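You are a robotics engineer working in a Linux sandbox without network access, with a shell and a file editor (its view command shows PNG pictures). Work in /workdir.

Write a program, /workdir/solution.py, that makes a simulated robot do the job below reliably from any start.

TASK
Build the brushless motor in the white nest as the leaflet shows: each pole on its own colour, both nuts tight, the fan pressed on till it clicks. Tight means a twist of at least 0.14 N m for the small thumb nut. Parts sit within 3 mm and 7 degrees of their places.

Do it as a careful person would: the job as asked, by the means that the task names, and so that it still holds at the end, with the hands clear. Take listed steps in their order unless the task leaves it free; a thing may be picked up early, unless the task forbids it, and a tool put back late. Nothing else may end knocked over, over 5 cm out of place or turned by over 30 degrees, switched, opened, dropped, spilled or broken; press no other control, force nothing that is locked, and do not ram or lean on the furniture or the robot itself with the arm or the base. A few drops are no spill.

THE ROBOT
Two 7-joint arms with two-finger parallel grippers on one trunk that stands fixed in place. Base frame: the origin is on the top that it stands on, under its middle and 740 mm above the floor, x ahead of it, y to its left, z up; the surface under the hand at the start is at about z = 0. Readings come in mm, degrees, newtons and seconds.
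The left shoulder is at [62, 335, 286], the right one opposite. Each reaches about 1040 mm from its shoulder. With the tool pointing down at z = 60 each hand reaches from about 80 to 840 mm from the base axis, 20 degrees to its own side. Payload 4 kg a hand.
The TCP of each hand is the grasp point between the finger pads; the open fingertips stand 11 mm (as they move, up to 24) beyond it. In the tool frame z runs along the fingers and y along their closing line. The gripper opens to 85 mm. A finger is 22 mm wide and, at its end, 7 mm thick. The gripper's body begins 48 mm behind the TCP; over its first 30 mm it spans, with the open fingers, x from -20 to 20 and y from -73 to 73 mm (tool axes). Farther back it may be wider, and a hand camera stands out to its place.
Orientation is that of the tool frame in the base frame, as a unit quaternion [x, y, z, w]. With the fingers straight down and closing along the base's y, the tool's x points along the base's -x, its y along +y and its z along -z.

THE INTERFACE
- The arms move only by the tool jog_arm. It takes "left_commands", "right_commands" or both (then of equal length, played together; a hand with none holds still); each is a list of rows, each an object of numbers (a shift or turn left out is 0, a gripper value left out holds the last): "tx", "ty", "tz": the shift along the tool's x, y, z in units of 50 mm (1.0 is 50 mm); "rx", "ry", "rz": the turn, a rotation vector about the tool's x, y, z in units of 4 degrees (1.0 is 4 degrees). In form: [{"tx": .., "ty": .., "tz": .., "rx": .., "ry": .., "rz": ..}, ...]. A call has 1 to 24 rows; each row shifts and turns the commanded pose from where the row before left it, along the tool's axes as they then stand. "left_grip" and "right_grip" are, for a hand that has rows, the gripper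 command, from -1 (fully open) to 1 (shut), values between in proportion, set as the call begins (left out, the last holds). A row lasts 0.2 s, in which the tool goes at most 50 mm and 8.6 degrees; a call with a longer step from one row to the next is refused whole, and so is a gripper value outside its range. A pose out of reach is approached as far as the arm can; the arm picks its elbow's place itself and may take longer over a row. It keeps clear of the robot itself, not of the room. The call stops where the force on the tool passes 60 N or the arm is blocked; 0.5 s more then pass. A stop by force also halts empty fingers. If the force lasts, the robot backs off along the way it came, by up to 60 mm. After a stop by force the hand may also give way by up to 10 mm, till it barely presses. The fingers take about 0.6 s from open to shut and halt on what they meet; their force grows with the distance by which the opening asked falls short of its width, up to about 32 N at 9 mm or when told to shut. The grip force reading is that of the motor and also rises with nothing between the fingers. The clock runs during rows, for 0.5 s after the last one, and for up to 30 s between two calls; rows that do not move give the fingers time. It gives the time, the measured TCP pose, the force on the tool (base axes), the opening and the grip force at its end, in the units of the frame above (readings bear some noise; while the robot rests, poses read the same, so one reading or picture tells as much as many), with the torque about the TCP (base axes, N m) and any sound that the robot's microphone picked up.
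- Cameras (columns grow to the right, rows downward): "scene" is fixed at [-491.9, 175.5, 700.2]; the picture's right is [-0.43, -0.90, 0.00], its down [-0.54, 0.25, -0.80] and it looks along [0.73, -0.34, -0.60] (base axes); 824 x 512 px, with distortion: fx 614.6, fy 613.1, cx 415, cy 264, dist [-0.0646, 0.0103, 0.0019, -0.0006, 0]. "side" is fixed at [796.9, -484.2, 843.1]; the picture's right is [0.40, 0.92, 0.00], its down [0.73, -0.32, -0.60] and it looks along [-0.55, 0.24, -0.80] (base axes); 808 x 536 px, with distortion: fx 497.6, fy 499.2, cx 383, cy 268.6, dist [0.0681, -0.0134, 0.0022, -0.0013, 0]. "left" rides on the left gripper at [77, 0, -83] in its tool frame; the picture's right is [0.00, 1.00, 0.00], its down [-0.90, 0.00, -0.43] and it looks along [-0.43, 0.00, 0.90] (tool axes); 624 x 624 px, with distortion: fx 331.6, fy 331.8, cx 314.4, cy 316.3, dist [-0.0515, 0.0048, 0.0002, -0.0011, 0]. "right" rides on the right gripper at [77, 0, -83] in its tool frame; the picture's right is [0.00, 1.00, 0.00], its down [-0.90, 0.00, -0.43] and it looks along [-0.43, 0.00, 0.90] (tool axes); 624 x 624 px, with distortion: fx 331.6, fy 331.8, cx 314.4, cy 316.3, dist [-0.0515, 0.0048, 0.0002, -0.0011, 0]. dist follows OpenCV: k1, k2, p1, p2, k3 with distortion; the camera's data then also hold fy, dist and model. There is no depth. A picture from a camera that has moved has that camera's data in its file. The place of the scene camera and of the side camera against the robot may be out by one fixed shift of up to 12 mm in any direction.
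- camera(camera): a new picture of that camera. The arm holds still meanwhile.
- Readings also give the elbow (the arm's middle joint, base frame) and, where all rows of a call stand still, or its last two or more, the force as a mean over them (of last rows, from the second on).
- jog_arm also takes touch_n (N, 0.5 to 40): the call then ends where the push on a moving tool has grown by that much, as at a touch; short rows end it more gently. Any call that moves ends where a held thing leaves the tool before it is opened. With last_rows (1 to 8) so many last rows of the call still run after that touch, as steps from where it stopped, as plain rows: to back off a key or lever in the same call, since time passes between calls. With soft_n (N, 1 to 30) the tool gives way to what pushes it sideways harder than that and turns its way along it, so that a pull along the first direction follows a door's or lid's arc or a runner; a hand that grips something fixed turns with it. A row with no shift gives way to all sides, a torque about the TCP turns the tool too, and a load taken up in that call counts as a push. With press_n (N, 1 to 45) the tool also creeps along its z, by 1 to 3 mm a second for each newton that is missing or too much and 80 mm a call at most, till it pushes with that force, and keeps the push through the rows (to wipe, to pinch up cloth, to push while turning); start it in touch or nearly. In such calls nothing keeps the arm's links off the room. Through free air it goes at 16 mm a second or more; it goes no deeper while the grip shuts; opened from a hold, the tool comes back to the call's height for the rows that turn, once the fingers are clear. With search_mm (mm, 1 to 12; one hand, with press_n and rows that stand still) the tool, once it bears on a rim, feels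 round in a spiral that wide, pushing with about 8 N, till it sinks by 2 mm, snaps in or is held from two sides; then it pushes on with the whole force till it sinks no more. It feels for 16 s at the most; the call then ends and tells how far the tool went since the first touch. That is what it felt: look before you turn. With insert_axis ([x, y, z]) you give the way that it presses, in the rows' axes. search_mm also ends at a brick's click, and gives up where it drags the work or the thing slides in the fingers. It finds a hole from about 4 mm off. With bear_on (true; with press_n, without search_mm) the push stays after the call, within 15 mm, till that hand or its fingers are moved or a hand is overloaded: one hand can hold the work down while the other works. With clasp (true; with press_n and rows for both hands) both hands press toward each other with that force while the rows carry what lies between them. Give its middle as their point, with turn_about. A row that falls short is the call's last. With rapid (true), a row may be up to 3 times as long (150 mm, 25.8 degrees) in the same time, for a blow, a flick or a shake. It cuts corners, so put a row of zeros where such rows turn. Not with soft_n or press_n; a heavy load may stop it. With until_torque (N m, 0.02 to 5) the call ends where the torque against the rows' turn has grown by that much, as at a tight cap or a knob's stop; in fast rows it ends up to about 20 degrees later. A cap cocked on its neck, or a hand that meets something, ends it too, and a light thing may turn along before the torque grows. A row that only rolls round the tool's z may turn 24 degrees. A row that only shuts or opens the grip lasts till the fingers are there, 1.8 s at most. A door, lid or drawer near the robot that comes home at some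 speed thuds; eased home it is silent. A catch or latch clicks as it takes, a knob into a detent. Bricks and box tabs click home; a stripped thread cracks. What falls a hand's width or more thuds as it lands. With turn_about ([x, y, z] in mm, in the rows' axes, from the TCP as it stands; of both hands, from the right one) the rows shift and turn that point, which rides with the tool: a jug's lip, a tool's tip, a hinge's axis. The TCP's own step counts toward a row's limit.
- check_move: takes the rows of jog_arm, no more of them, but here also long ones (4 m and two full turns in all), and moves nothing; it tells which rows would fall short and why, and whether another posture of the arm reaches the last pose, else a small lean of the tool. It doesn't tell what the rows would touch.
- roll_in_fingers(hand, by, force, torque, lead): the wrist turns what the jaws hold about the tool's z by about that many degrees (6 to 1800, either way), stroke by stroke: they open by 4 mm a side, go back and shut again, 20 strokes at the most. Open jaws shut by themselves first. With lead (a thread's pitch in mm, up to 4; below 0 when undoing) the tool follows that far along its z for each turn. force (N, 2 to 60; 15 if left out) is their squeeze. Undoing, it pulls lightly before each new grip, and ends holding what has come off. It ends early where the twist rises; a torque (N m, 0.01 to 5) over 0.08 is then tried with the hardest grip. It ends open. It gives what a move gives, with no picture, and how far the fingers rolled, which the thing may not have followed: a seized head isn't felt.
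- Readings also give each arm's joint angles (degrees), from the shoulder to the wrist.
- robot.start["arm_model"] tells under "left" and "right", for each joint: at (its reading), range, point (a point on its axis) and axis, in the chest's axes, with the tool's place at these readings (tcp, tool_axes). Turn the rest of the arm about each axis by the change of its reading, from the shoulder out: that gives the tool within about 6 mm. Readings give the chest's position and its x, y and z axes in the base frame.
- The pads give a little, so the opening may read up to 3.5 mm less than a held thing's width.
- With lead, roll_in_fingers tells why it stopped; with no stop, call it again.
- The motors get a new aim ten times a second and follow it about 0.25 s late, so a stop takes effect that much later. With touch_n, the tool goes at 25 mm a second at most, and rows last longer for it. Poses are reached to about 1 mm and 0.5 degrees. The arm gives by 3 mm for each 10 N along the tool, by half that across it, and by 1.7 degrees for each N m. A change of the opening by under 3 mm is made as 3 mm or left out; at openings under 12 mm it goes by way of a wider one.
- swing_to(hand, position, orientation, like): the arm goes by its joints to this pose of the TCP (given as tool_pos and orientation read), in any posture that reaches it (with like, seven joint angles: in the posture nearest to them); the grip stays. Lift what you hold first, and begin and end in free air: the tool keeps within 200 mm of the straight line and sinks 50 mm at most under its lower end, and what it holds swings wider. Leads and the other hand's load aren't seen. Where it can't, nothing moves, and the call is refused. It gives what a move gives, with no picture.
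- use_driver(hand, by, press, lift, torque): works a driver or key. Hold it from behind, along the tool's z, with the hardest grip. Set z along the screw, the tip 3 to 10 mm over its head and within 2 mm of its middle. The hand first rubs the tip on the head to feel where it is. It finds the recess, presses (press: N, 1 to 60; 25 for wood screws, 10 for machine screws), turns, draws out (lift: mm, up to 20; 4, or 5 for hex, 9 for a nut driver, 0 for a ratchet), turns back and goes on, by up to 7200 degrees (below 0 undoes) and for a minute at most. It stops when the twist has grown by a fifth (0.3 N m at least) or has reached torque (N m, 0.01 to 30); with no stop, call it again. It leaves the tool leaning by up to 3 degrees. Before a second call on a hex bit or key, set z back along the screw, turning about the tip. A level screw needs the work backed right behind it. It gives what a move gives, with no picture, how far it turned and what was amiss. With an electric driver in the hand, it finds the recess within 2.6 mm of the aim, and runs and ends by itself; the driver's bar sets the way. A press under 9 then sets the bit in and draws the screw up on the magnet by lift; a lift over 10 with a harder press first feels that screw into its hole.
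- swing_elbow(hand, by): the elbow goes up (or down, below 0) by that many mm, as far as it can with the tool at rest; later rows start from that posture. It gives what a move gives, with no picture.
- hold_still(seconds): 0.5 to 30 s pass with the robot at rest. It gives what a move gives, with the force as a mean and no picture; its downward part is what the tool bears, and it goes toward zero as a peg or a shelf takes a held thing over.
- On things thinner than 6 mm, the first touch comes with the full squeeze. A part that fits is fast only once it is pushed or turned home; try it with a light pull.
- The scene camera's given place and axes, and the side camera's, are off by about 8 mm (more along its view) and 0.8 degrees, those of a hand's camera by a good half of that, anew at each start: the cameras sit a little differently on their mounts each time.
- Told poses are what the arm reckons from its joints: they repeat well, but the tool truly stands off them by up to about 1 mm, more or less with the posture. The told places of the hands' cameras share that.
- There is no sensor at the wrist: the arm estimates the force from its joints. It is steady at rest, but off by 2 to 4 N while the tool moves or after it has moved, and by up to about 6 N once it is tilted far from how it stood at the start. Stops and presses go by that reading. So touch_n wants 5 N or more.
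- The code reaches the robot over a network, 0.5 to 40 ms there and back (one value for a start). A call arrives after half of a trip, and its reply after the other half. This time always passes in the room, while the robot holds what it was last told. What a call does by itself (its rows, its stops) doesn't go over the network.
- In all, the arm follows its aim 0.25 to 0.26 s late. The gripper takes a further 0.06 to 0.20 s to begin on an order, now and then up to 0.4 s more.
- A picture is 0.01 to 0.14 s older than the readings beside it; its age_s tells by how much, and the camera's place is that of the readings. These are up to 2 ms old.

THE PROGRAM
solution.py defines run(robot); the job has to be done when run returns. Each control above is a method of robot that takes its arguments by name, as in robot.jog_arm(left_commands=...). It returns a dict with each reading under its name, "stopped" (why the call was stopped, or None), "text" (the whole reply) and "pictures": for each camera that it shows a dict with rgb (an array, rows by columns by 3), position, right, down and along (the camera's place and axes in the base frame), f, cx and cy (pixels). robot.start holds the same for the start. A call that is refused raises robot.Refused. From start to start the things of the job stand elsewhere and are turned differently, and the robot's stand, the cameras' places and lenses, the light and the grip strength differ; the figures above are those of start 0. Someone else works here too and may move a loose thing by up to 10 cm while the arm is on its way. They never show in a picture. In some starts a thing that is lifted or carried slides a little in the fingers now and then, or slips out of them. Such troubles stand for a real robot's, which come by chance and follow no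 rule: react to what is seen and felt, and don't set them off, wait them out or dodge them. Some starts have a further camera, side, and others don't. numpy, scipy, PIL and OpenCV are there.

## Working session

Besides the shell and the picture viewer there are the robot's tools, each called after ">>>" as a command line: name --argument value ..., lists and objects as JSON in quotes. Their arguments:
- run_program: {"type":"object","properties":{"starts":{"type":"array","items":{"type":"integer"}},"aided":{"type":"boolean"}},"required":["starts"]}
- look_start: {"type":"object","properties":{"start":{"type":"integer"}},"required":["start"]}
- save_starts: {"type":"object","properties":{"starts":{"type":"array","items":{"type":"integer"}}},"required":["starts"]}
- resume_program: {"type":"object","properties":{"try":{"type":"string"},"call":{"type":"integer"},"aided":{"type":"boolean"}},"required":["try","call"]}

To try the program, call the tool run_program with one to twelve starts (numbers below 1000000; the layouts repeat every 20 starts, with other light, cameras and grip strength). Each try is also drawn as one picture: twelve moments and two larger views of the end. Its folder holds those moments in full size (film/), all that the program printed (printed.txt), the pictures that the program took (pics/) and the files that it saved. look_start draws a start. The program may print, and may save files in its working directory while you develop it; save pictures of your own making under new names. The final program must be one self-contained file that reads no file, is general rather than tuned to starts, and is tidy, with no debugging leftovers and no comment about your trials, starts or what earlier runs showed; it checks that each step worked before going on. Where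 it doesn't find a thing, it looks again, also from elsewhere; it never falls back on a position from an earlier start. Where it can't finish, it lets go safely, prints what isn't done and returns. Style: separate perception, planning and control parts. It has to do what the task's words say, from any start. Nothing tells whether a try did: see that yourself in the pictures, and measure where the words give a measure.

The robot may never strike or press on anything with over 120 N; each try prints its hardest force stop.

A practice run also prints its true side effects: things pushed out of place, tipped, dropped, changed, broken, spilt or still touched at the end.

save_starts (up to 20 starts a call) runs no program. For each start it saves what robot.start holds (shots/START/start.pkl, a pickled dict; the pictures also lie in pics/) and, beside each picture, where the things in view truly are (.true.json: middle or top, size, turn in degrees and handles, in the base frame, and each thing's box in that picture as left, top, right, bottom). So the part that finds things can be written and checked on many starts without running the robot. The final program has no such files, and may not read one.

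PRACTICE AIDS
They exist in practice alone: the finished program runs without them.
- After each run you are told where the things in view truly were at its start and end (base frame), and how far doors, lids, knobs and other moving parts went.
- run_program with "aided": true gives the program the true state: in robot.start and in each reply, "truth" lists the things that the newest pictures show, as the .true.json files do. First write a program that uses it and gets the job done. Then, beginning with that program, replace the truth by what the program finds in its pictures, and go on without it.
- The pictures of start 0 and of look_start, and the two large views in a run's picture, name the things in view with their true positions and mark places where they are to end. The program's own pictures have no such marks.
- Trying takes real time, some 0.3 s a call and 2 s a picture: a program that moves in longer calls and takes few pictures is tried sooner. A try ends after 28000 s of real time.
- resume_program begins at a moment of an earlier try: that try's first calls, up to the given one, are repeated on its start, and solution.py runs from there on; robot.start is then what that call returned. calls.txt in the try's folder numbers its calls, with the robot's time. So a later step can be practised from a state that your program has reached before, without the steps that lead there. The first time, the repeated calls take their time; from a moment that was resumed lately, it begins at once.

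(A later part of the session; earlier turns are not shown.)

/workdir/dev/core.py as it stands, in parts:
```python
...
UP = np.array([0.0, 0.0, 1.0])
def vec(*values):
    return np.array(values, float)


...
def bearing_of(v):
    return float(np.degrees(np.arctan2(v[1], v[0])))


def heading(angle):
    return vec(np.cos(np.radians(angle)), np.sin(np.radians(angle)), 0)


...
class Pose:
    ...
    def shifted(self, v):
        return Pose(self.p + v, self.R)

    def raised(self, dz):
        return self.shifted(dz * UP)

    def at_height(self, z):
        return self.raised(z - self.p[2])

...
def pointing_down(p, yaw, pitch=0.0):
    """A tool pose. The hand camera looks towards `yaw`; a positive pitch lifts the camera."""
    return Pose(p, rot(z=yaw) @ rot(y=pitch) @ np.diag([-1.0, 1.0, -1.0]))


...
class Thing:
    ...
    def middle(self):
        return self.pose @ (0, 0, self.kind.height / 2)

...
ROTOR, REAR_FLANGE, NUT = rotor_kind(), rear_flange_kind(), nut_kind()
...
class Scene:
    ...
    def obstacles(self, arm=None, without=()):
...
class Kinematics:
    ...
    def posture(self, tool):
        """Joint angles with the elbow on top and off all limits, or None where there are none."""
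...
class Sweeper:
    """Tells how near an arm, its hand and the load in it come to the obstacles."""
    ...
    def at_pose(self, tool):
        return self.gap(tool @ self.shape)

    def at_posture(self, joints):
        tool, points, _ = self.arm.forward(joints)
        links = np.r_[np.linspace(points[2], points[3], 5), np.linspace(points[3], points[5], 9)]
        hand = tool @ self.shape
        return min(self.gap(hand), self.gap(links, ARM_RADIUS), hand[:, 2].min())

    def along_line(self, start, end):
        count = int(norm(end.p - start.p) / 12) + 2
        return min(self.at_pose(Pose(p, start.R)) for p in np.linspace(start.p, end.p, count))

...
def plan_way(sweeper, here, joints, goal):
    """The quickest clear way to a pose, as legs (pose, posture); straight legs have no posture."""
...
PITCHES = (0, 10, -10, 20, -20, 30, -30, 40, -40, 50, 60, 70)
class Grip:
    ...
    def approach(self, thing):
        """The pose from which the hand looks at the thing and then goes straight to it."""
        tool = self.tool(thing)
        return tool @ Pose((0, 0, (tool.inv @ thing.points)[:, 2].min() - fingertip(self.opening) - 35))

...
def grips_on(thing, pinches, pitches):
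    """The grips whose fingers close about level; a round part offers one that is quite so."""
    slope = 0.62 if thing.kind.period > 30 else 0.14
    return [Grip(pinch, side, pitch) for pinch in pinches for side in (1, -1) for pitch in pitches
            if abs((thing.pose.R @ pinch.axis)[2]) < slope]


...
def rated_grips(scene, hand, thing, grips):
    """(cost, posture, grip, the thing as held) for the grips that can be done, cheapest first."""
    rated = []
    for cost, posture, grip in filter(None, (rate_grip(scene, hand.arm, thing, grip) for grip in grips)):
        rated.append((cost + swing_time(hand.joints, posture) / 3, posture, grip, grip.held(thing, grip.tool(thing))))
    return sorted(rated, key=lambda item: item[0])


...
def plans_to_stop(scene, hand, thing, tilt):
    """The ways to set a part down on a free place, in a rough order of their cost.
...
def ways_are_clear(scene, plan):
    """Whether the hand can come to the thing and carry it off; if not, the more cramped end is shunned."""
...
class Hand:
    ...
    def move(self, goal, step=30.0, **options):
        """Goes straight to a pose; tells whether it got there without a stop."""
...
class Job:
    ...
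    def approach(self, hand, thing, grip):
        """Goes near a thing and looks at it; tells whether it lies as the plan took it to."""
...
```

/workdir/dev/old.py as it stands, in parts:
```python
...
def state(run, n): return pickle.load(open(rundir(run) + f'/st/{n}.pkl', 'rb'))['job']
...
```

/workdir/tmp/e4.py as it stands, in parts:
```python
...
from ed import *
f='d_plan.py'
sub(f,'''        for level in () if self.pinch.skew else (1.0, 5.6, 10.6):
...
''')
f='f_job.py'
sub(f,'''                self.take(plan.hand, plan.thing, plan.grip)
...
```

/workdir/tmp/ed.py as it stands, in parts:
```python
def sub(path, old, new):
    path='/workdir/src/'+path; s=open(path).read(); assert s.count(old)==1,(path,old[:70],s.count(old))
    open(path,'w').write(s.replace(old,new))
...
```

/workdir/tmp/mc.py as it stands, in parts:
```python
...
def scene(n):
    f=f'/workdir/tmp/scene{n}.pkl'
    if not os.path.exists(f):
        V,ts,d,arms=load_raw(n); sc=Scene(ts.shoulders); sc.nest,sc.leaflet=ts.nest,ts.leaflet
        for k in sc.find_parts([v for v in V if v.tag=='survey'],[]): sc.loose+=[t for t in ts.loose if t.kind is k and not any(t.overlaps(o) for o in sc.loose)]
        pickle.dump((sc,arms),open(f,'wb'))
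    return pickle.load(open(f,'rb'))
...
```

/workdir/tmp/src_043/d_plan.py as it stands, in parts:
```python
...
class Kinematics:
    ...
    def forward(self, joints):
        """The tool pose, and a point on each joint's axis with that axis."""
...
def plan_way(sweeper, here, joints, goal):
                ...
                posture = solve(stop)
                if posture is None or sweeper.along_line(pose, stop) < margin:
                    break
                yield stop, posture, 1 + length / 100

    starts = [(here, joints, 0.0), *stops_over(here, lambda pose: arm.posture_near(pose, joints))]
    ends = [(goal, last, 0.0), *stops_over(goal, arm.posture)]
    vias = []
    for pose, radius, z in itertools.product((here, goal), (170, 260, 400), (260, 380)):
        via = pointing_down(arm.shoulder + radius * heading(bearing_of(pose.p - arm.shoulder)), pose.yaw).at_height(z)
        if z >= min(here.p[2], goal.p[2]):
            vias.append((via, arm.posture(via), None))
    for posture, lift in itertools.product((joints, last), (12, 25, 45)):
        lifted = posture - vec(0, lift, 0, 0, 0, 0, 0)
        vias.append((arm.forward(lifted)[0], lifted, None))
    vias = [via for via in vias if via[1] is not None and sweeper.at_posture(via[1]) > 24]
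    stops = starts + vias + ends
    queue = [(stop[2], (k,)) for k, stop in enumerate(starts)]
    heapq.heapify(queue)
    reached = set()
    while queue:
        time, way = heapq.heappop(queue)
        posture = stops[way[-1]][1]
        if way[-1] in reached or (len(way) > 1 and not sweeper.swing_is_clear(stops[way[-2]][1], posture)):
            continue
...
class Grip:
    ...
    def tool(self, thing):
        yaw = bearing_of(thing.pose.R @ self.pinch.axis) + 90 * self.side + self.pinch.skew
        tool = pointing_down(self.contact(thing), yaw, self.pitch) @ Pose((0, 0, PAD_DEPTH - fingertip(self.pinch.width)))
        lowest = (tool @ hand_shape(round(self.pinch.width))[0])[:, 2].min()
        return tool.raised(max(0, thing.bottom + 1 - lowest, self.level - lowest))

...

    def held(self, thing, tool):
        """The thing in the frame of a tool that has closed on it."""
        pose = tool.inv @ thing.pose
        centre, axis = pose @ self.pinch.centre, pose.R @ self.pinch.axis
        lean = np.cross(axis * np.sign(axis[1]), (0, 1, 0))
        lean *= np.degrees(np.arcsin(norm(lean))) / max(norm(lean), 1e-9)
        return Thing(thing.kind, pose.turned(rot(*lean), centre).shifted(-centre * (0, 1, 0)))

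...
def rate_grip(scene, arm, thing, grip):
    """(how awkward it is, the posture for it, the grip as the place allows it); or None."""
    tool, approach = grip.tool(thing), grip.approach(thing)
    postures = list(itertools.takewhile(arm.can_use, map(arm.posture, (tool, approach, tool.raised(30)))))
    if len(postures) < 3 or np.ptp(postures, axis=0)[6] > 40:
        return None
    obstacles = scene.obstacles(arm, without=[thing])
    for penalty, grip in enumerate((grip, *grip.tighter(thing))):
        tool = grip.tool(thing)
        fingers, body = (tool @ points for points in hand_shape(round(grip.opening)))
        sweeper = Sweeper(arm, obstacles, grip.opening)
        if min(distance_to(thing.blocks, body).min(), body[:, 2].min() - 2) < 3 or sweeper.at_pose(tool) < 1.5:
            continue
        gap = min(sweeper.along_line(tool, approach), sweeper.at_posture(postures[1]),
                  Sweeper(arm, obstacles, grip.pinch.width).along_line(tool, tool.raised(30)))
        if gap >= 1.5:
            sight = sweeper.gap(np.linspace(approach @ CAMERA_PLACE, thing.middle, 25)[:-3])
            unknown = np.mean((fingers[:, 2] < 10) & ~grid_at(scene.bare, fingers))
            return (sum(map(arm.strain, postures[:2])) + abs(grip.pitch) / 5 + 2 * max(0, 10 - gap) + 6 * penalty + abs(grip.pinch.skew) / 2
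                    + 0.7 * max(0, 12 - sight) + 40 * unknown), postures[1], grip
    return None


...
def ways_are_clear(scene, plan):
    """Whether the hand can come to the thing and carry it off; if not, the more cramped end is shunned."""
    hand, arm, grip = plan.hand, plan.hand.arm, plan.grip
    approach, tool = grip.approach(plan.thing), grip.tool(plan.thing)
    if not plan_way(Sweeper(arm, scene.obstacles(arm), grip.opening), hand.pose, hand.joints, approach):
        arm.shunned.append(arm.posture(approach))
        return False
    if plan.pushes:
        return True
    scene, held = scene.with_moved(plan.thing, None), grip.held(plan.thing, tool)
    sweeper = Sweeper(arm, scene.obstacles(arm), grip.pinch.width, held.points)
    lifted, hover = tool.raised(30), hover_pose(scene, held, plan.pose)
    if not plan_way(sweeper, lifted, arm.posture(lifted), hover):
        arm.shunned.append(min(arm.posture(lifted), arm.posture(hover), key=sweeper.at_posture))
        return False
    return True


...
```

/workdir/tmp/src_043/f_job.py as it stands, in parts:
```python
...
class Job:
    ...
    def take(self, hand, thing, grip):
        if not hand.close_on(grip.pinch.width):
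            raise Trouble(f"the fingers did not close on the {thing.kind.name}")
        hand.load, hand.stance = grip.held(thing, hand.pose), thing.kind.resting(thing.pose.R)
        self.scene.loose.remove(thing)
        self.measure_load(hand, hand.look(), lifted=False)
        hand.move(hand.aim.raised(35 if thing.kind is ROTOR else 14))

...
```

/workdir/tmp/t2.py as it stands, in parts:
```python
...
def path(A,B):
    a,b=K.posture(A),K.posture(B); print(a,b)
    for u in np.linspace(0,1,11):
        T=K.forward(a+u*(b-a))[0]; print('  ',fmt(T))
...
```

```bash
cd /workdir; cat src/e_control.py; cat > tmp/w16b.py <<'E'
import sys; sys.path.insert(0,'/workdir/tmp')
from why import *; from old import *
import core
for n in (362,409,455,502):
    job=state('043_start216',n)
    sc=job.scene
    th=[t for t in job.scene.loose if t.kind.name=='red pole'][0]
    print('==',n,th.middle.round(1),round(th.pose.yaw), [len(h.arm.shunned) for h in job.hands])
    for h in job.hands:
        h.arm.shunned=[]
        r=rated_grips(sc,h,th,grips_on(th,th.kind.pinches,PITCHES))
        print(h.side,[(round(c),g.pinch.skew,g.pinch.centre[2],g.pitch) for c,_,g,_ in r])
        ps=list(itertools.islice(plans_to_stop(sc,h,th,0),15))
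        print('  stops',[(round(p.cost),p.grip.pitch,tuple(p.pose.p[:2].astype(int))) for p in ps][:6])
        for p in ps[:3]:
            h.arm.shunned=[]
            ap=p.grip.approach(th)
            print('   way to', bool(plan_way(Sweeper(h.arm, sc.obstacles(h.arm), p.grip.opening), h.pose, h.joints, ap)), 'all', ways_are_clear(sc,p))
E
python3 tmp/w16b.py 2>&1 | cut -c1-330 | head -60
```

```text
# ======================================================================================
# Control: one hand's moves
# ======================================================================================

class Trouble(Exception):
    """A step did not go as planned; the job looks again and goes on from what it finds."""


class NoWay(Trouble):
    """No clear way leads to a pose."""


class Hand:
    """Moves one arm and its gripper, and keeps its latest readings."""

    def __init__(self, robot, side):
        self.robot, self.side = robot, side
        self.arm = Kinematics(robot.start, side)
        self.mount = Mount(self.arm.tool.inv @ camera_pose(robot.start["pictures"][side]))
        self.load = None            # the held thing, with its pose in the tool frame
        self.width = 0.0            # the opening at which it was gripped
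        self.stance = None          # how it rested before
        self.nest = None            # where this arm's readings and camera put the nest
        self.sounds = ""            # what was heard during its moves
        self.aim = None
        self.read(robot.start)

    def read(self, reply):
        self.reply = reply
        self.pose = Pose(reply[self.side + "_tool_pos"],
                         Rotation.from_quat(reply[self.side + "_orientation"]).as_matrix())
        self.force = np.array(reply[self.side + "_wrist_force"], float)
        self.opening = float(reply[self.side + "_gripper_width"])
        self.joints = np.array(reply[self.side + "_joint angles"], float)
        self.sounds += str(reply.get("heard") or "")
        if reply["stopped"] or self.aim is None or norm(self.aim.p - self.pose.p) > 2:
            self.aim = self.pose
        if self.load is not None and self.opening < max(self.width - 5, 1.5):
            name, self.load = self.load.kind.name, None
            raise Trouble(f"the {name} slipped out of the fingers")
        return not reply["stopped"]

    def look(self):
        return View(self.robot.camera(camera=self.side)["pictures"][self.side], self.mount, self.pose, self.opening)

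    def swing(self, goal, joints, halvings=2):
        """Goes to a pose by the joints, in halves if the robot finds no way; tells whether it got there."""
        try:
            reply = self.robot.swing_to(hand=self.side, position=goal.p.tolist(), like=joints.tolist(),
                                        orientation=Rotation.from_matrix(goal.R).as_quat().tolist())
        except self.robot.Refused as refusal:
            if not halvings:
                raise NoWay(refusal) from refusal
            middle = (self.joints + joints) / 2
            return self.swing(self.arm.forward(middle)[0], middle, halvings - 1) and self.swing(goal, joints, halvings - 1)
        self.aim = goal
        return self.read(reply)

    def jog(self, rows, grip=None, **options):
        if grip is not None:
            options[self.side + "_grip"] = grip
        return self.read(self.robot.jog_arm(**{self.side + "_commands": rows}, **options))

    def move(self, goal, step=30.0, **options):
        """Goes straight to a pose; tells whether it got there without a stop."""
        start = self.aim
        turn = rotvec(start.R.T @ goal.R)
        count = int(min(24, max(1, np.ceil(norm(goal.p - start.p) / step), np.ceil(norm(turn) / 6))))
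        rows = []
        for k in range(count):
            shift = (goal.p - start.p) @ start.R @ rot(*(turn * k / count)) / count
            rows.append(dict(zip(("tx", "ty", "tz", "rx", "ry", "rz"), np.r_[shift / 50, turn / count / 4].tolist())))
        self.aim = goal
        return self.jog(rows, **options)

    def feel_down(self, depth, force=6.0, step=1.5):
        """Goes down by at most `depth`; tells whether something was touched on the way."""
        return not self.move(self.aim.raised(-depth), step, touch_n=force)

    def home_in(self, goal):
        """Comes down on a pose in short steps, taking out what the arm is off sideways."""
        bias = np.zeros(3)
        for height in (3.0, 1.5, 0.0):
            self.move(goal.raised(height).shifted(bias))
            bias += 0.4 * (goal.p - self.pose.p) * (1, 1, 0)

    def reach_down(self, goal):
        """Brings the open fingers down round something."""
        if not self.move(goal.raised(3), 10, touch_n=8):
            raise Trouble("the fingers met something on their way down")
        self.home_in(goal)
        if norm(self.pose.p - goal.p) > 2.5:
            self.arm.shunned.append(self.joints)
            raise NoWay("the arm fell short")

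    def push_to(self, goal, force, rest):
        """Pushes straight down on a pose till it bears `force` more than `rest`; tells how far it sank."""
        line, start = self.aim, self.pose
        for _ in range(40):
            missing = force - (self.force[2] - rest)
            if missing < 1 or self.pose.p[2] < goal.p[2] - 3:
                break
            line = line.raised(-np.clip(0.3 * missing, 1, 3.5))
            aim = line.shifted((goal.p - self.pose.p) * (0.5, 0.5, 0))
            if not self.move(aim):
                break
            self.aim = aim          # the arm gives under the load, but its aim stays
        self.move(self.pose)
        return start.p[2] - self.pose.p[2]

    def set_opening(self, opening):
        self.jog([{}], grip=float(np.clip(1 - opening / 42.5, -1, 1)))

    def close_on(self, width):
        """Grips with full force; tells whether the fingers met something of that width."""
        self.set_opening(max(width - 14, 0))
        self.width = self.opening
        return max(width - 4.5, 1.5) < self.opening < width + 2.5

    def roll(self, **options):
        """Turns what is between the fingers and leaves them open; tells why it stopped."""
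        self.load = self.aim = None
        self.read(self.robot.roll_in_fingers(hand=self.side, **options))
        return self.reply["stopped"] or ""

    def release(self, extra):
        """Eases off and opens the fingers by so much."""
        self.move(self.pose.raised(0.5))
        self.load = None
        self.set_opening(self.opening + extra)

    def travel(self, scene, goal):
        """Goes to a pose by a way that is clear of all known things."""
        load = np.zeros((0, 3)) if self.load is None else self.load.points
        sweeper = Sweeper(self.arm, scene.obstacles(self.arm), self.opening, load)
        legs = plan_way(sweeper, self.pose, self.joints, goal)
        try:
            if legs is None:
                raise NoWay("no clear way was found")
            if not all(self.follow(*leg) for leg in legs):
                raise Trouble("the arm was stopped on its way")
        except NoWay:
            self.arm.shunned += filter(self.arm.can_use, [self.arm.posture(goal)])
            raise

    def follow(self, pose, joints):
        """Goes one leg of a way; tells whether it got to its end."""
        if joints is None:
            return self.move(pose)
        return all(self.swing(*part) for part in split_swing(self.arm, self.joints, pose, joints))


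== 362 [-86.5  39.2  18.1] -259 [0, 0]
left [(43, 0, np.float64(22.0), 70), (43, -20, np.float64(22.0), 60)]
  stops [(58, 70, (np.int64(-150), np.int64(-40))), (63, 70, (np.int64(-150), np.int64(-40))), (55, 60, (np.int64(-150), np.int64(-40))), (57, 60, (np.int64(-150), np.int64(-40))), (56, 70, (np.int64(-150), np.int64(-120))), (54, 60, (np.int64(-150), np.int64(-120)))]
   way to False all False
   way to False all False
   way to False all False
right [(34, 0, np.float64(22.0), 70), (40, -20, np.float64(22.0), 60)]
  stops [(41, 70, (np.int64(-30), np.int64(140))), (57, 70, (np.int64(-30), np.int64(140))), (51, 70, (np.int64(50), np.int64(180))), (52, 70, (np.int64(-150), np.int64(-40))), (53, 70, (np.int64(-150), np.int64(-40))), (56, 70, (np.int64(150), np.int64(200)))]
   way to False all False
   way to False all False
   way to False all False
== 409 [-86.4  38.4  18.1] -264 [0, 0]
left [(38, 0, np.float64(22.0), 70), (40, -20, np.float64(22.0), 60), (47, -20, np.float64(22.0), 50)]
  stops [(53, 70, (np.int64(-130), np.int64(-80))), (56, 70, (np.int64(-130), np.int64(-80))), (51, 60, (np.int64(-130), np.int64(-80))), (53, 60, (np.int64(-130), np.int64(-80))), (56, 70, (np.int64(-170), np.int64(-20))), (64, 70, (np.int64(-170), np.int64(-20)))]
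   way to False all False
   way to False all False
   way to True all True
right [(32, 0, np.float64(22.0), 70), (40, -20, np.float64(22.0), 60), (44, -20, np.float64(22.0), 50)]
  stops [(39, 70, (np.int64(-30), np.int64(140))), (55, 70, (np.int64(-30), np.int64(140))), (50, 70, (np.int64(50), np.int64(180))), (54, 70, (np.int64(150), np.int64(200))), (47, 70, (np.int64(-110), np.int64(120))), (51, 70, (np.int64(-110), np.int64(120)))]
   way to False all False
   way to False all False
   way to False all False
== 455 [-86.5  39.   18.1] -264 [0, 0]
left [(38, 0, np.float64(22.0), 70), (40, -20, np.float64(22.0), 60), (47, -20, np.float64(22.0), 50)]
  stops [(53, 70, (np.int64(-130), np.int64(-80))), (56, 70, (np.int64(-130), np.int64(-80))), (51, 60, (np.int64(-130), np.int64(-80))), (53, 60, (np.int64(-130), np.int64(-80))), (56, 70, (np.int64(-170), np.int64(-20))), (64, 70, (np.int64(-170), np.int64(-20)))]
   way to False all False
   way to False all False
   way to True all True
right [(32, 0, np.float64(22.0), 70), (39, -20, np.float64(22.0), 60), (44, -20, np.float64(22.0), 50)]
  stops [(39, 70, (np.int64(-30), np.int64(140))), (55, 70, (np.int64(-30), np.int64(140))), (49, 70, (np.int64(50), np.int64(180))), (54, 70, (np.int64(150), np.int64(200))), (46, 70, (np.int64(-110), np.int64(120))), (50, 70, (np.int64(-110), np.int64(120)))]
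   way to False all False
   way to False all False
   way to False all False
== 502 [-86.3  38.3  18.2] -264 [0, 0]
left [(38, 0, np.float64(22.0), 70), (40, -20, np.float64(22.0), 60), (47, -20, np.float64(22.0), 50)]
  stops [(53, 70, (np.int64(-130), np.int64(-80))), (57, 70, (np.int64(-130), np.int64(-80))), (51, 60, (np.int64(-130), np.int64(-80))), (53, 60, (np.int64(-130), np.int64(-80))), (56, 70, (np.int64(-170), np.int64(-20))), (64, 70, (np.int64(-170), np.int64(-20)))]
   way to False all False
   way to False all False
   way to True all True
right [(32, 0, np.float64(22.0), 70), (40, -20, np.float64(22.0), 60), (44, -20, np.float64(22.0), 50)]
  stops [(40, 70, (np.int64(-30), np.int64(140))), (56, 70, (np.int64(-30), np.int64(140))), (50, 70, (np.int64(50), np.int64(180))), (55, 70, (np.int64(150), np.int64(200))), (47, 70, (np.int64(-110), np.int64(120))), (52, 70, (np.int64(-110), np.int64(120)))]
   way to False all False
   way to False all False
   way to False all False
```

```bash
cd /workdir; cat > tmp/w16c.py <<'E'
import sys; sys.path.insert(0,'/workdir/tmp')
from why import *; from old import *
import core
for n in (362,409):
    job=state('043_start216',n)
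    sc=job.scene
    th=[t for t in job.scene.loose if t.kind.name=='red pole'][0]
    for h in job.hands:
        h.arm.shunned=[]
        r=rated_grips(sc,h,th,grips_on(th,th.kind.pinches,PITCHES))
        print(h.side,'here',h.pose.p.round(),h.joints.round())
        for c,_,g,_ in r:
            ap=g.approach(th); sw=Sweeper(h.arm, sc.obstacles(h.arm), g.opening)
            print('  ',g.pitch,g.pinch.skew,ap.p.round(),h.arm.posture(ap).round(),round(sw.at_pose(ap)),bool(plan_way(sw,h.pose,h.joints,ap)))
            for away in (UP,-ap.R[:,2]):
                out=[]
                for l in (30,60,100,150,220):
                    s=ap.shifted(l*away); q=h.arm.posture(s)
                    out.append(None if q is None else (round(sw.along_line(ap,s)),round(sw.at_posture(q))))
                print('       ',out)
E
python3 tmp/w16c.py 2>&1 | cut -c1-200 | head -60; grep -n "def obstacles" -A22 src/c_search.py
```

```text
left here [ 12. 605. 340.] [-95. -12.   4. 111.   1.  70.  -1.]
   70 0 [-155.   26.   48.] [ 144.   76.    0.   63.   25.  108. -163.] 37 False
        [(20, 20), (18, 18), None, None, None]
        [None, None, None, None, None]
   60 -20 [-152.   50.   60.] [ 153.   62.    0.   87.   31.   86. -162.] 37 False
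        [(24, 24), (24, 24), (24, 38), (24, 60), (24, 60)]
        [(37, 53), (37, 60), (37, 60), (37, 60), None]
right here [160.  29. 141.] [ 75.  22.   0. 115.  -0.  44.  30.]
   70 0 [-155.   26.   48.] [ 149.   73.    0.   72.   39.   97. -157.] 37 False
        [(20, 20), (18, 18), (18, 24), (18, 60), (18, 60)]
        [(37, 41), (37, 51), (37, 60), None, None]
   60 -20 [-152.   50.   60.] [ 138.   71.    0.   59.   29.  103. -155.] 37 False
        [(24, 24), (24, 24), (24, 38), None, None]
        [(37, 53), None, None, None, None]
left here [177.  35. 200.] [ 73.   9.   5. 118.  -1.  52.  61.]
   70 0 [-156.   31.   48.] [ 147.   75.    0.   66.   26.  105. -163.] 37 False
        [(22, 22), (20, 20), (20, 26), None, None]
        [(37, 41), None, None, None, None]
   60 -20 [-150.   54.   60.] [ 156.   61.    0.   91.   33.   83. -163.] 37 True
        [(26, 26), (26, 26), (26, 40), (26, 60), (26, 60)]
        [(37, 54), (37, 60), (37, 60), (37, 60), None]
   50 -20 [-144.   52.   71.] [ 153.   52.    0.   98.   31.   74. -160.] 31 True
        [(20, 20), (20, 21), (20, 42), (20, 60), (20, 53)]
        [(31, 43), (31, 60), (31, 60), (31, 60), (31, 60)]
right here [  12. -606.  340.] [-96. -12.   3. 111.   1.  70.  -1.]
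   70 0 [-156.   31.   48.] [ 147.   75.    0.   67.   37.  101. -156.] 37 False
        [(22, 22), (20, 20), (20, 26), (20, 60), None]
        [(37, 41), (37, 51), None, None, None]
   60 -20 [-150.   54.   60.] [ 136.   73.    0.   55.   27.  106. -156.] 37 False
        [(26, 26), (26, 26), None, None, None]
        [(37, 54), None, None, None, None]
   50 -20 [-144.   52.   71.] [ 135.   64.    0.   67.   24.   95. -156.] 31 False
        [(20, 20), (20, 21), (20, 32), (20, 31), None]
        [(31, 43), (31, 58), None, None, None]
217:    def obstacles(self, arm=None, without=()):
218-        blocks = MAST_BLOCKS + self.bins
219-        for shoulder in self.shoulders:
220-            blocks.append(Block(58, 0, 340, pose=Pose(shoulder * (1, 1, 0))))
221-            if arm is not None and norm(shoulder - arm.shoulder) > 1:
222-                blocks.append(Block(74, 150, 780, pose=Pose(shoulder * (1, 1, 0))))
223-        if self.bare is None and self.nest is not None:
224-            blocks += [Block(40, 0, 106, pose=self.nest.shifted(115 * heading(angle))) for angle in range(0, 360, 30)]
225-        if self.tray is not None:
226-            blocks += [rim.at(self.tray) for rim in TRAY_RIMS]
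227-        things = self.fixtures() + self.loose + self.built
228-        return blocks + [block for thing in things if thing not in without for block in thing.blocks]
229-
230-    def with_moved(self, thing, pose):
231-        """The scene as it would be with a loose thing at another pose, or without it."""
232-        scene = copy.copy(self)
233-        scene.loose = [other for other in self.loose if other is not thing] + [Thing(thing.kind, pose)] * (pose is not None)
234-        return scene
235-
236-    def hiders(self):
237-        """The solids that are known to hide parts of the bench."""
238-        columns = [Block(50, 0, 340, pose=Pose(shoulder * (1, 1, 0))) for shoulder in self.shoulders]
239-        things = [thing for thing in self.fixtures() if thing.kind is LEAFLET] + self.built
```

```bash
cd /workdir; cat tmp/ed.py; cat > tmp/e1.py <<'E'
import sys; sys.path.insert(0,'/workdir/tmp')
from ed import *
sub('d_plan.py','''    def held(self, thing, tool):
''','''    def lifted(self, thing):
        """The pose at which the thing is clear of what it stood on or in."""
        return self.tool(thing).raised(35 if thing.kind is ROTOR else 14)

    def held(self, thing, tool):
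''')
sub('d_plan.py','(tool, approach, tool.raised(30)))))','(tool, approach, grip.lifted(thing)))))')
sub('d_plan.py','.along_line(tool, tool.raised(30)))','.along_line(tool, grip.lifted(thing)))')
sub('d_plan.py','lifted, hover = tool.raised(30), hover_pose','lifted, hover = grip.lifted(plan.thing), hover_pose')
sub('f_job.py','hand.move(hand.aim.raised(35 if thing.kind is ROTOR else 14))','hand.move(hand.aim.shifted(grip.lifted(thing).p - grip.tool(thing).p))')
sub('d_plan.py','''    for pose, radius, z in itertools.product((here, goal), (170, 260, 400), (260, 380)):
        via = pointing_down(arm.shoulder + radius * heading(bearing_of(pose.p - arm.shoulder)), pose.yaw).at_height(z)
        if z >= min(here.p[2], goal.p[2]):
            vias.append((via, arm.posture(via), None))
    for posture, lift in itertools.product((joints, last), (12, 25, 45)):
        lifted = posture - vec(0, lift, 0, 0, 0, 0, 0)
        vias.append((arm.forward(lifted)[0], lifted, None))
''','''    for pose, radius, z in itertools.product((here, goal), (170, 260, 400), (260, 380)):
        via = pointing_down(arm.shoulder + radius * heading(bearing_of(pose.p - arm.shoulder)), pose.yaw).at_height(z)
        if z >= min(here.p[2], goal.p[2]):
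            vias.append((via, arm.posture(via), None))
    for posture in (joints, last):
        drawn_in = [vec(posture[0], lean, 0, 125, 0, 55 - lean, posture[6]) for lean in (-20, 0)] if abs(posture[4]) > 10 else []
        for via in [posture - vec(0, lift, 0, 0, 0, 0, 0) for lift in (12, 25, 45)] + drawn_in:
            vias.append((arm.forward(via)[0], via, None))
''')
E
cp -r src tmp/src_043b; python3 tmp/e1.py; python3 dev/build.py; python3 tmp/w16c.py 2>&1 | grep -v '^     ' | cut -c1-200
```

```text
def sub(path, old, new):
    path='/workdir/src/'+path; s=open(path).read(); assert s.count(old)==1,(path,old[:70],s.count(old))
    open(path,'w').write(s.replace(old,new))
def between(path, a, b, new):
    path='/workdir/src/'+path; s=open(path).read(); i=s.index(a); j=s.index(b,i) if b else len(s)
    open(path,'w').write(s[:i]+new+s[j:])
left here [ 12. 605. 340.] [-95. -12.   4. 111.   1.  70.  -1.]
   60 0 [-151.   27.   60.] [ 143.   67.    0.   73.   22.   97. -163.] 32 True
   70 0 [-155.   26.   48.] [ 144.   76.    0.   63.   25.  108. -163.] 37 True
   70 0.0 [-152.   27.   56.] [ 144.   75.    0.   64.   25.  108. -163.] 33 True
   60 -20 [-152.   50.   60.] [ 153.   62.    0.   87.   31.   86. -162.] 37 True
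   50 -20 [-145.   49.   71.] [ 151.   53.    0.   95.   29.   77. -160.] 30 True
   60 0.0 [-147.   28.   68.] [ 143.   65.    0.   74.   23.   97. -163.] 24 True
right here [160.  29. 141.] [ 75.  22.   0. 115.  -0.  44.  30.]
   60 0 [-151.   27.   60.] [ 147.   64.    0.   79.   37.   88. -156.] 32 True
   70 0 [-155.   26.   48.] [ 149.   73.    0.   72.   39.   97. -157.] 37 True
   70 0.0 [-152.   27.   56.] [ 149.   72.    0.   73.   40.   97. -157.] 33 True
   50 -20 [-145.   49.   71.] [ 136.   62.    0.   70.   26.   92. -155.] 30 True
   60 -20 [-152.   50.   60.] [ 138.   71.    0.   59.   29.  103. -155.] 37 True
   60 0.0 [-147.   28.   68.] [ 147.   63.    0.   80.   37.   88. -156.] 24 True
   60 20 [-143.    5.   60.] [ 155.   58.    0.  100.   48.   74. -161.] 25 True
left here [177.  35. 200.] [ 73.   9.   5. 118.  -1.  52.  61.]
   60 0 [-152.   31.   60.] [ 145.   66.    0.   76.   24.   95. -163.] 33 True
   70 0.0 [-153.   31.   56.] [ 146.   73.    0.   68.   26.  105. -163.] 34 True
   70 0 [-156.   31.   48.] [ 147.   75.    0.   66.   26.  105. -163.] 37 True
   50 -20 [-144.   52.   71.] [ 153.   52.    0.   98.   31.   74. -160.] 31 True
   60 -20 [-150.   54.   60.] [ 156.   61.    0.   91.   33.   83. -163.] 37 True
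   -40 -20 [-134.   50.   81.] [149.  44.   0. 105.  30.  65.  23.] 20 True
   50 0 [-145.   32.   71.] [ 143.   57.    0.   85.   23.   85. -162.] 23 True
   60 0.0 [-147.   32.   67.] [ 145.   64.    0.   77.   24.   95. -163.] 25 True
   40 -20 [-134.   50.   81.] [ 149.   44.    0.  105.   30.   65. -157.] 20 True
right here [  12. -606.  340.] [-96. -12.   3. 111.   1.  70.  -1.]
   60 0 [-152.   31.   60.] [ 145.   66.    0.   75.   35.   91. -155.] 33 True
   70 0.0 [-153.   31.   56.] [ 147.   73.    0.   68.   38.  101. -156.] 34 True
   70 0 [-156.   31.   48.] [ 147.   75.    0.   67.   37.  101. -156.] 37 True
   50 -20 [-144.   52.   71.] [ 135.   64.    0.   67.   24.   95. -156.] 31 True
   50 0 [-145.   32.   71.] [ 143.   57.    0.   83.   32.   82. -154.] 23 True
   60 -20 [-150.   54.   60.] [ 136.   73.    0.   55.   27.  106. -156.] 37 True
   60 0.0 [-147.   32.   67.] [ 145.   65.    0.   76.   35.   91. -155.] 25 True
   70 20 [-149.    7.   48.] [ 156.   68.    0.   89.   47.   85. -162.] 37 True
   -40 -20 [-134.   50.   81.] [132.  55.   0.  77.  21.  83.  25.] 20 True
   40 -20 [-134.   50.   81.] [ 132.   55.    0.   77.   21.   83. -155.] 20 False
   60 20 [-145.    9.   60.] [ 154.   60.    0.   95.   45.   77. -160.] 26 True
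```

```bash
cd /workdir; cat > tmp/e2.py <<'E'
import sys; sys.path.insert(0,'/workdir/tmp')
from ed import *
sub('d_plan.py','''        drawn_in = [vec(posture[0], lean, 0, 125, 0, 55 - lean, posture[6]) for lean in (-20, 0)] if abs(posture[4]) > 10 else []
        for via in [posture - vec(0, lift, 0, 0, 0, 0, 0) for lift in (12, 25, 45)] + drawn_in:
            vias.append((arm.forward(via)[0], via, None))
''','''        lifted = [posture - vec(0, lift, 0, 0, 0, 0, 0) for lift in (12, 25, 45)]
        drawn_in = [vec(posture[0], lean, 0, 125, 0, 55 - lean, posture[6]) for lean in (-20, 0)]
        vias += [(arm.forward(via)[0], via, None) for via in lifted + drawn_in]
''')
E
python3 tmp/e2.py; python3 dev/build.py; nproc; free -g | head -2; (seq 60 79 | xargs -P 3 -I{} sh -c 'OMP_NUM_THREADS=1 python3 tmp/y2.py {} > tmp/y2_{}.txt 2>&1'); for n in $(seq 60 79); do cat tmp/y2_$n.txt | cut -c1-130; done
```

```text
2
               total        used        free      shared  buff/cache   available
Mem:               3           0           3           0           0           3
Still running in the background as job /tmp/bash_jobs.1000/0e8c2be4d0f6 (pid 4796).
```

```bash
cd /workdir; cat src/a_base.py src/b_vision.py
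```

```text
"""Builds the brushless motor in the white nest, step by step as the leaflet shows.

The file has five parts: geometry, perception, planning, control and the job itself.
Lengths are in mm and angles in degrees; places are in the robot's base frame.
"""
import contextlib
import copy
import functools
import heapq
import itertools

import cv2
import numpy as np
from scipy import ndimage
from scipy.spatial.transform import Rotation

# ======================================================================================
# Geometry: poses and simple shapes
# ======================================================================================

UP = np.array([0.0, 0.0, 1.0])


def vec(*values):
    return np.array(values, float)


def norm(v):
    return np.linalg.norm(v, axis=-1)


def wrap(angle, period=360.0):
    return (angle + period / 2) % period - period / 2


def bearing_of(v):
    return float(np.degrees(np.arctan2(v[1], v[0])))


def heading(angle):
    return vec(np.cos(np.radians(angle)), np.sin(np.radians(angle)), 0)


def rot(x=0.0, y=0.0, z=0.0):
    """The matrix of a rotation vector."""
    return cv2.Rodrigues(np.radians(vec(x, y, z)))[0]


def rotvec(matrix):
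    return Rotation.from_matrix(matrix).as_rotvec(degrees=True)


def squared_up(matrix):
    """The rotation nearest to a matrix of rounded numbers."""
    u, _, vt = np.linalg.svd(matrix)
    return u @ vt


class Pose:
    """A place and an orientation; `a @ b` chains poses, `a @ points` moves points."""

    def __init__(self, p=(0, 0, 0), R=None):
        self.p = np.array(p, float)
        self.R = np.eye(3) if R is None else R

    def __matmul__(self, other):
        if isinstance(other, Pose):
            return Pose(self @ other.p, self.R @ other.R)
        return np.asarray(other, float) @ self.R.T + self.p

    @property
    def inv(self):
        return Pose(-self.R.T @ self.p, self.R.T)

    @property
    def yaw(self):
        return bearing_of(self.R[:, 1]) - 90

    @property
    def tilt(self):
        return float(np.degrees(np.arccos(np.clip(self.R[2, 2], -1, 1))))

    def shifted(self, v):
        return Pose(self.p + v, self.R)

    def raised(self, dz):
        return self.shifted(dz * UP)

    def at_height(self, z):
        return self.raised(z - self.p[2])

    def turned(self, R, about):
        return Pose(about + R @ (self.p - about), R @ self.R)


def upright(p, yaw=0.0):
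    return Pose(p, rot(z=yaw))


def pointing_down(p, yaw, pitch=0.0):
    """A tool pose. The hand camera looks towards `yaw`; a positive pitch lifts the camera."""
    return Pose(p, rot(z=yaw) @ rot(y=pitch) @ np.diag([-1.0, 1.0, -1.0]))


def circle(r, z, x=0.0, n=48):
    a = np.arange(n) * 2 * np.pi / n
    return np.c_[x + r * np.cos(a), r * np.sin(a), np.full(n, float(z))]


def cylinder(r, z0, z1, x=0.0, n=48):
    return np.r_[circle(r, z0, x, n), circle(r, z1, x, n)]


def prism(outline, z0, z1):
    return np.array([(x, y, z) for z in (z0, z1) for x, y in outline], float)


def box(x0, x1, y0, y1, z0, z1):
    return prism(list(itertools.product((x0, x1), (y0, y1))), z0, z1)


def loft(*sections, step=8.0):
    """Points on the skin of a body whose sections are rectangles (z, x0, x1, y0, y1)."""
    points = []
    for first, last in itertools.pairwise(sections):
        for z, x0, x1, y0, y1 in np.linspace(first, last, int(abs(last[0] - first[0]) / step) + 2):
            xs, ys = (np.linspace(a, b, int((b - a) / step) + 2) for a, b in ((x0, x1), (y0, y1)))
            points += [(x, y, z) for x in xs for y in ys if x in (x0, x1) or y in (y0, y1) or z == sections[0][0]]
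    return np.array(points)


class Block:
    """A box with rounded upright edges; with neither length nor width it is a cylinder.

    `paint` tells the colours that it shows, where they can be relied on.
    """

    def __init__(self, radius, z0, z1, x=0.0, half=(0, 0), pose=Pose(), paint=0):
        self.radius, self.z0, self.z1, self.half, self.paint = radius, z0, z1, vec(*half), paint
        self.pose = pose @ Pose((x, 0, 0))

    def at(self, pose):
        return Block(self.radius, self.z0, self.z1, 0.0, self.half, pose @ self.pose, self.paint)

    def distance(self, points):
        q = (points - self.pose.p) @ self.pose.R
        beside = np.abs(q[..., :2]) - self.half
        beside = norm(np.maximum(beside, 0)) + np.minimum(beside.max(-1), 0) - self.radius
        above = np.maximum(self.z0 - q[..., 2], q[..., 2] - self.z1)
        return np.hypot(np.maximum(beside, 0), np.maximum(above, 0)) + np.minimum(np.maximum(beside, above), 0)

    @property
    def points(self):
        ring = circle(1.0, 0, n=16) @ rot(z=11.25).T
        ring = self.radius * ring[:, :2] + np.sign(ring[:, :2]) * self.half
        return self.pose @ np.array([(x, y, z) for z in np.linspace(self.z0, self.z1, 4) for x, y in ring])


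def distance_to(blocks, points):
    return np.min([block.distance(points) for block in blocks], 0)


# ======================================================================================
# Perception: cameras and the fitting of outlines
# ======================================================================================

CAMERA_PLACE = vec(77, 0, -83)
GREEN, DEEP_GREEN, BLACK, GREY, RED, COPPER, YELLOW, BLUE = (1 << bit for bit in range(8))


def fingertip(opening):
    """How far the fingertips stand beyond the TCP at this opening."""
    return float(np.interp(opening, (0, 12, 21, 32, 43, 54, 64, 75, 85),
                           (23.8, 24.1, 24.0, 23.2, 22.0, 20.2, 17.9, 14.6, 10.8)))


def finger_solids(opening):
    """Convex pieces that cover the gripper as its own camera sees it, in the tool frame."""
    tip, half = fingertip(opening), opening / 2
    solids = [box(-22, 22, -45, 45, -100, -46)]
    for side in (np.diag([1.0, 1, 1]), np.diag([1.0, -1, 1])):
        pad = np.r_[box(-11, 11, half, half + 7, tip - 39, tip - 3.5), box(-7, 7, half, half + 7, tip, tip)]
        bone = box(-8, 8, half + 6, half + 14, tip - 39, tip - 6)
        links = np.r_[box(-16, 16, half + 4, half + 33, tip - 58, tip - 39), box(-20, 20, 5, 76, -75, -60)]
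        solids += [pad @ side, bone @ side, links @ side]
    return solids


class Mount:
    """How a hand camera sits on its tool: as told, and as it truly does."""

    def __init__(self, told):
        self.told = told
        self.true = told


class View:
    """A picture from a hand camera, with the tool pose and the opening it was taken at."""

    def __init__(self, picture, mount, tool, opening):
        self.rgb = np.asarray(picture["rgb"])
        self.mount, self.tool, self.opening = mount, tool, opening
        self.lens = np.array([[picture["f"], 0, picture["cx"]],
                              [0, picture.get("fy", picture["f"]), picture["cy"]], [0, 0, 1]], float)
        self.dist = np.array(picture.get("dist", np.zeros(5)), float)
        self._clear = None

    @property
    def camera(self):
        return self.tool @ self.mount.true

    def project(self, points):
        """Pixels of points; what lies behind or far beside the camera lands outside the picture."""
        c = self.camera.inv @ points
        depth = np.maximum(c[..., 2], np.hypot(c[..., 0], c[..., 1]) / 3 + 1e-6)
        x, y = c[..., 0] / depth, c[..., 1] / depth
        k1, k2, p1, p2, k3 = self.dist
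        r2 = np.minimum(x * x + y * y, 2.5)
        gain = 1 + r2 * (k1 + r2 * (k2 + r2 * k3))
        x, y = (x * gain + 2 * p1 * x * y + p2 * (r2 + 2 * x * x),
                y * gain + p1 * (r2 + 2 * y * y) + 2 * p2 * x * y)
        return np.stack([self.lens[0, 0] * x + self.lens[0, 2], self.lens[1, 1] * y + self.lens[1, 2]], -1)

    def covered_by(self, solids, margin):
        """The mask of the pixels within `margin` of the given convex solids."""
        mask = np.zeros(self.rgb.shape[:2], np.uint8)
        for solid in solids:
            hull = cv2.convexHull(np.round(16 * self.project(solid)).astype(np.int32))
            cv2.fillConvexPoly(mask, hull, 1, shift=4)
        return cv2.dilate(mask, disc(margin)) > 0

    @property
    def clear(self):
        """The mask of the pixels that the gripper does not hide."""
        if self._clear is None or self._clear[0] is not self.mount.true:
            margin = 14 if self.mount.true is self.mount.told else 3
            mask = ~self.covered_by([self.tool @ s for s in finger_solids(self.opening)], margin)
            mask[:3], mask[-3:], mask[:, :3], mask[:, -3:] = False, False, False, False
            self._clear = (self.mount.true, mask)
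        return self._clear[1]

    def shows(self, points):
        return bool(np.all(mask_at(self.clear, self.project(points))))

    def paints(self):
        """The class of each pixel's colour."""
        hue, vividness, value = cv2.split(cv2.cvtColor(self.rgb.astype(np.float32) / 255, cv2.COLOR_RGB2HSV))
        green = np.where(vividness < 0.7, GREEN, DEEP_GREEN)
        return np.select([value < 0.21, vividness < 0.27, hue < 13, hue < 36, hue < 90, hue < 187, hue < 290],
                         [BLACK, GREY, RED, COPPER, YELLOW, green, BLUE], RED).astype(np.uint8)

    def colours(self, pixels, method=cv2.INTER_LINEAR):
        """The colours at a two-dimensional array of pixels."""
        pixels = pixels.astype(np.float32)
        return cv2.remap(self.rgb.astype(np.float32), pixels[..., 0], pixels[..., 1], method)


def camera_pose(picture):
    return Pose(picture["position"], squared_up(np.c_[picture["right"], picture["down"], picture["along"]]))


def disc(radius):
    return cv2.getStructuringElement(cv2.MORPH_ELLIPSE, (2 * radius + 1, 2 * radius + 1))


def smoothed(mask, hole, speck):
    """A mask without the holes, and then without the specks, of up to these radii."""
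    return cv2.morphologyEx(cv2.morphologyEx(mask.astype(np.uint8), cv2.MORPH_CLOSE, disc(hole)), cv2.MORPH_OPEN, disc(speck))


def mask_at(mask, pixels):
    col = np.clip(np.round(pixels[..., 0]).astype(int), 0, mask.shape[1] - 1)
    row = np.clip(np.round(pixels[..., 1]).astype(int), 0, mask.shape[0] - 1)
    return mask[row, col]


def tone(*weights):
    """A measure of colour that is a weighted sum of red, green and blue."""
    return lambda rgb: rgb @ np.array(weights, np.float32)


LIGHT, DARK = tone(1 / 3, 1 / 3, 1 / 3), tone(-1 / 3, -1 / 3, -1 / 3)
PALE, WARM = tone(0.7, -0.2, 0.3), tone(0.8, -0.8, 0)
HUES = {"red": tone(0.7, -0.5, -0.2), "yellow": tone(0.5, 0.2, -0.7), "blue": tone(-0.3, -0.5, 0.8)}


def brassy(rgb):
    return 200 * (rgb[..., 0] - rgb[..., 2]) / (np.abs(rgb[..., 0] + rgb[..., 2]) + 20)


def olive(rgb):
    return 200 * (rgb @ vec(1, 1, -2)) / (np.abs(rgb.sum(-1)) + 20)


def vivid(rgb):
    return rgb.max(-1) - rgb.min(-1)


def dull(rgb):
    return -vivid(rgb)


class Outline:
    """The outline of a convex solid, inside which `measure` is higher than around it.

    `where` picks the stretches to use, from their points and the eye in the part's frame;
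    `behind` lists solids of the same part that may hide them.
    """

    def __init__(self, solid, measure, where=None, behind=()):
        self.solid, self.measure, self.where, self.behind = solid, measure, where, list(behind)

    def samples(self, view, pose, step):
        """Points along the outline in the part's frame, and its outward normals in the picture."""
        pixels = view.project(pose @ self.solid)
        first = cv2.convexHull(pixels.astype(np.float32), returnPoints=False)[:, 0]
        second = np.roll(first, -1)
        sides = pixels[second] - pixels[first]
        lengths = np.maximum(norm(sides), 1e-6)
        ends = np.r_[0, np.cumsum(lengths)]
        along = np.arange(step / 2, ends[-1], step)
        k = np.searchsorted(ends, along, "right") - 1
        share = ((along - ends[k]) / lengths[k])[:, None]
        eye = pose.inv @ view.camera.p
        a, b = self.solid[first[k]], self.solid[second[k]]
        near, far = norm(a - eye)[:, None], norm(b - eye)[:, None]
        points = a + (b - a) * share * near / (share * near + (1 - share) * far)
        normals = np.c_[sides[k, 1], -sides[k, 0]] / lengths[k, None]
        if np.sum((pixels[first[k]] - pixels.mean(0)) * normals) < 0:
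            normals = -normals
        keep = np.ones(len(points), bool) if self.where is None else self.where(points, eye)
        if self.behind and keep.any():
            hidden = view.covered_by([pose @ s for s in self.behind], 1)
            keep &= ~mask_at(hidden, view.project(pose @ points))
        return points[keep], normals[keep]


def find_edges(view, pixels, normals, reach, measure):
    """How far along each normal the measure drops most steeply, and whether it clearly does."""
    steps = np.arange(-reach - 1.5, reach + 1.51, 0.5)
    profile = measure(view.colours(pixels[:, None] + steps[None, :, None] * normals[:, None], cv2.INTER_CUBIC))
    drop = profile[:, :-4] + profile[:, 1:-3] - profile[:, 3:-1] - profile[:, 4:]
    steps = steps[2:-2]
    rows = np.arange(len(drop))
    k = np.argmax(drop[:, 1:-1] * np.exp(-0.5 * (steps[1:-1] / reach) ** 2), 1) + 1
    for _ in range(2):
        k = np.clip(k + (drop[rows, k + 1] > drop[rows, k]) - (drop[rows, k - 1] > drop[rows, k]), 1, len(steps) - 2)
    before, peak, after = drop[rows, k - 1], drop[rows, k], drop[rows, k + 1]
    offsets = steps[k] + 0.25 * (before - after) / np.minimum(before - 2 * peak + after, -1e-3)
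    return offsets, (peak > 14) & (peak >= before) & (peak >= after)


def match_outlines(model, pose, view, reach, hiders, step):
    """Model points with their normals, the edges found for them, and how many were sought."""
    usable = view.clear & ~view.covered_by(hiders, 2) if len(hiders) else view.clear
    found, sought = [(np.zeros((0, 3)), np.zeros((0, 2)), np.zeros((0, 2)))], 0
    for outline in model:
        points, normals = outline.samples(view, pose, step)
        pixels = view.project(pose @ points)
        keep = mask_at(usable, pixels)
        if keep.any():
            points, normals, pixels = points[keep], normals[keep], pixels[keep]
            offsets, good = find_edges(view, pixels, normals, reach, outline.measure)
            found.append((points[good], normals[good], (pixels + offsets[:, None] * normals)[good]))
            sought += len(points)
    return *(np.concatenate(column) for column in zip(*found)), sought


class Fit:
    """A fitted pose, the share of the model's outlines seen there, and their length in pixels."""

    def __init__(self, pose, score, length):
        self.pose, self.score, self.length = pose, score, length


def fit_pose(model, pose, views, freedom=(10, 10, 0, 0, 0, 20), reaches=(6, 4, 2.5, 2), pivot=(0, 0, 0),
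             axes=None, hiders=(), mount_freedom=(0,) * 6, step=1.5):
    """Moves a model till its outlines lie on the edges in the views.

    `freedom` tells how far the pose may be off along and about `axes` (the base's if left
    out), turning about `pivot` in the part's frame; `mount_freedom` does so for the camera.
    """
    axes = np.eye(3) if axes is None else axes
    spread = vec(*freedom, *mount_freedom)
    free = spread > 0
    prior = np.diag(1 / spread[free] ** 2)
    moved, score, length = np.zeros(12), 0.0, 0.0
    for reach in reaches:
        centre = pose @ pivot
        slopes, errors, sought = [], [], 0
        for view in views:
            points, normals, edges, count = match_outlines(model, pose, view, reach, hiders, step)
            points = pose @ points
            pixels = view.project(points)
            g = np.stack([np.sum((view.project(points + 0.01 * e) - pixels) * normals, 1) / 0.01
                          for e in np.eye(3)], 1)
            slopes.append(np.c_[g @ axes, np.radians(np.cross(points - centre, g)) @ axes, -g @ view.tool.R,
                                -np.radians(np.cross(points - view.camera.p, g)) @ view.tool.R])
            errors.append(np.sum((pixels - edges) * normals, 1))
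            sought += count
        slope, error = np.concatenate(slopes)[:, free], np.concatenate(errors)
        if len(error) < 8:
            return Fit(pose, 0.0, sought * step)
        change = np.zeros(free.sum())
        for scale in np.maximum(reach * vec(1, 0.6, 0.4, 0.3, 0.2, 0.2), 0.5):
            weight = (1 + ((error + slope @ change) / scale) ** 2) ** -1.5
            change = -np.linalg.solve(slope.T @ (weight[:, None] * slope) + prior,
                                      slope.T @ (weight * error) + prior @ moved[free])
        score, length = float(np.sum(np.abs(error + slope @ change) < 0.9) / sought), sought * step
        delta = np.zeros(12)
        delta[free] = change
        moved += delta
        pose = pose.turned(rot(*(axes @ delta[3:6])), centre).shifted(axes @ delta[:3])
        if free[6:].any():
            mount = views[0].mount
            mount.true = Pose(mount.true.p + delta[6:9], rot(*delta[9:]) @ mount.true.R)
    return Fit(pose, score, length)
```

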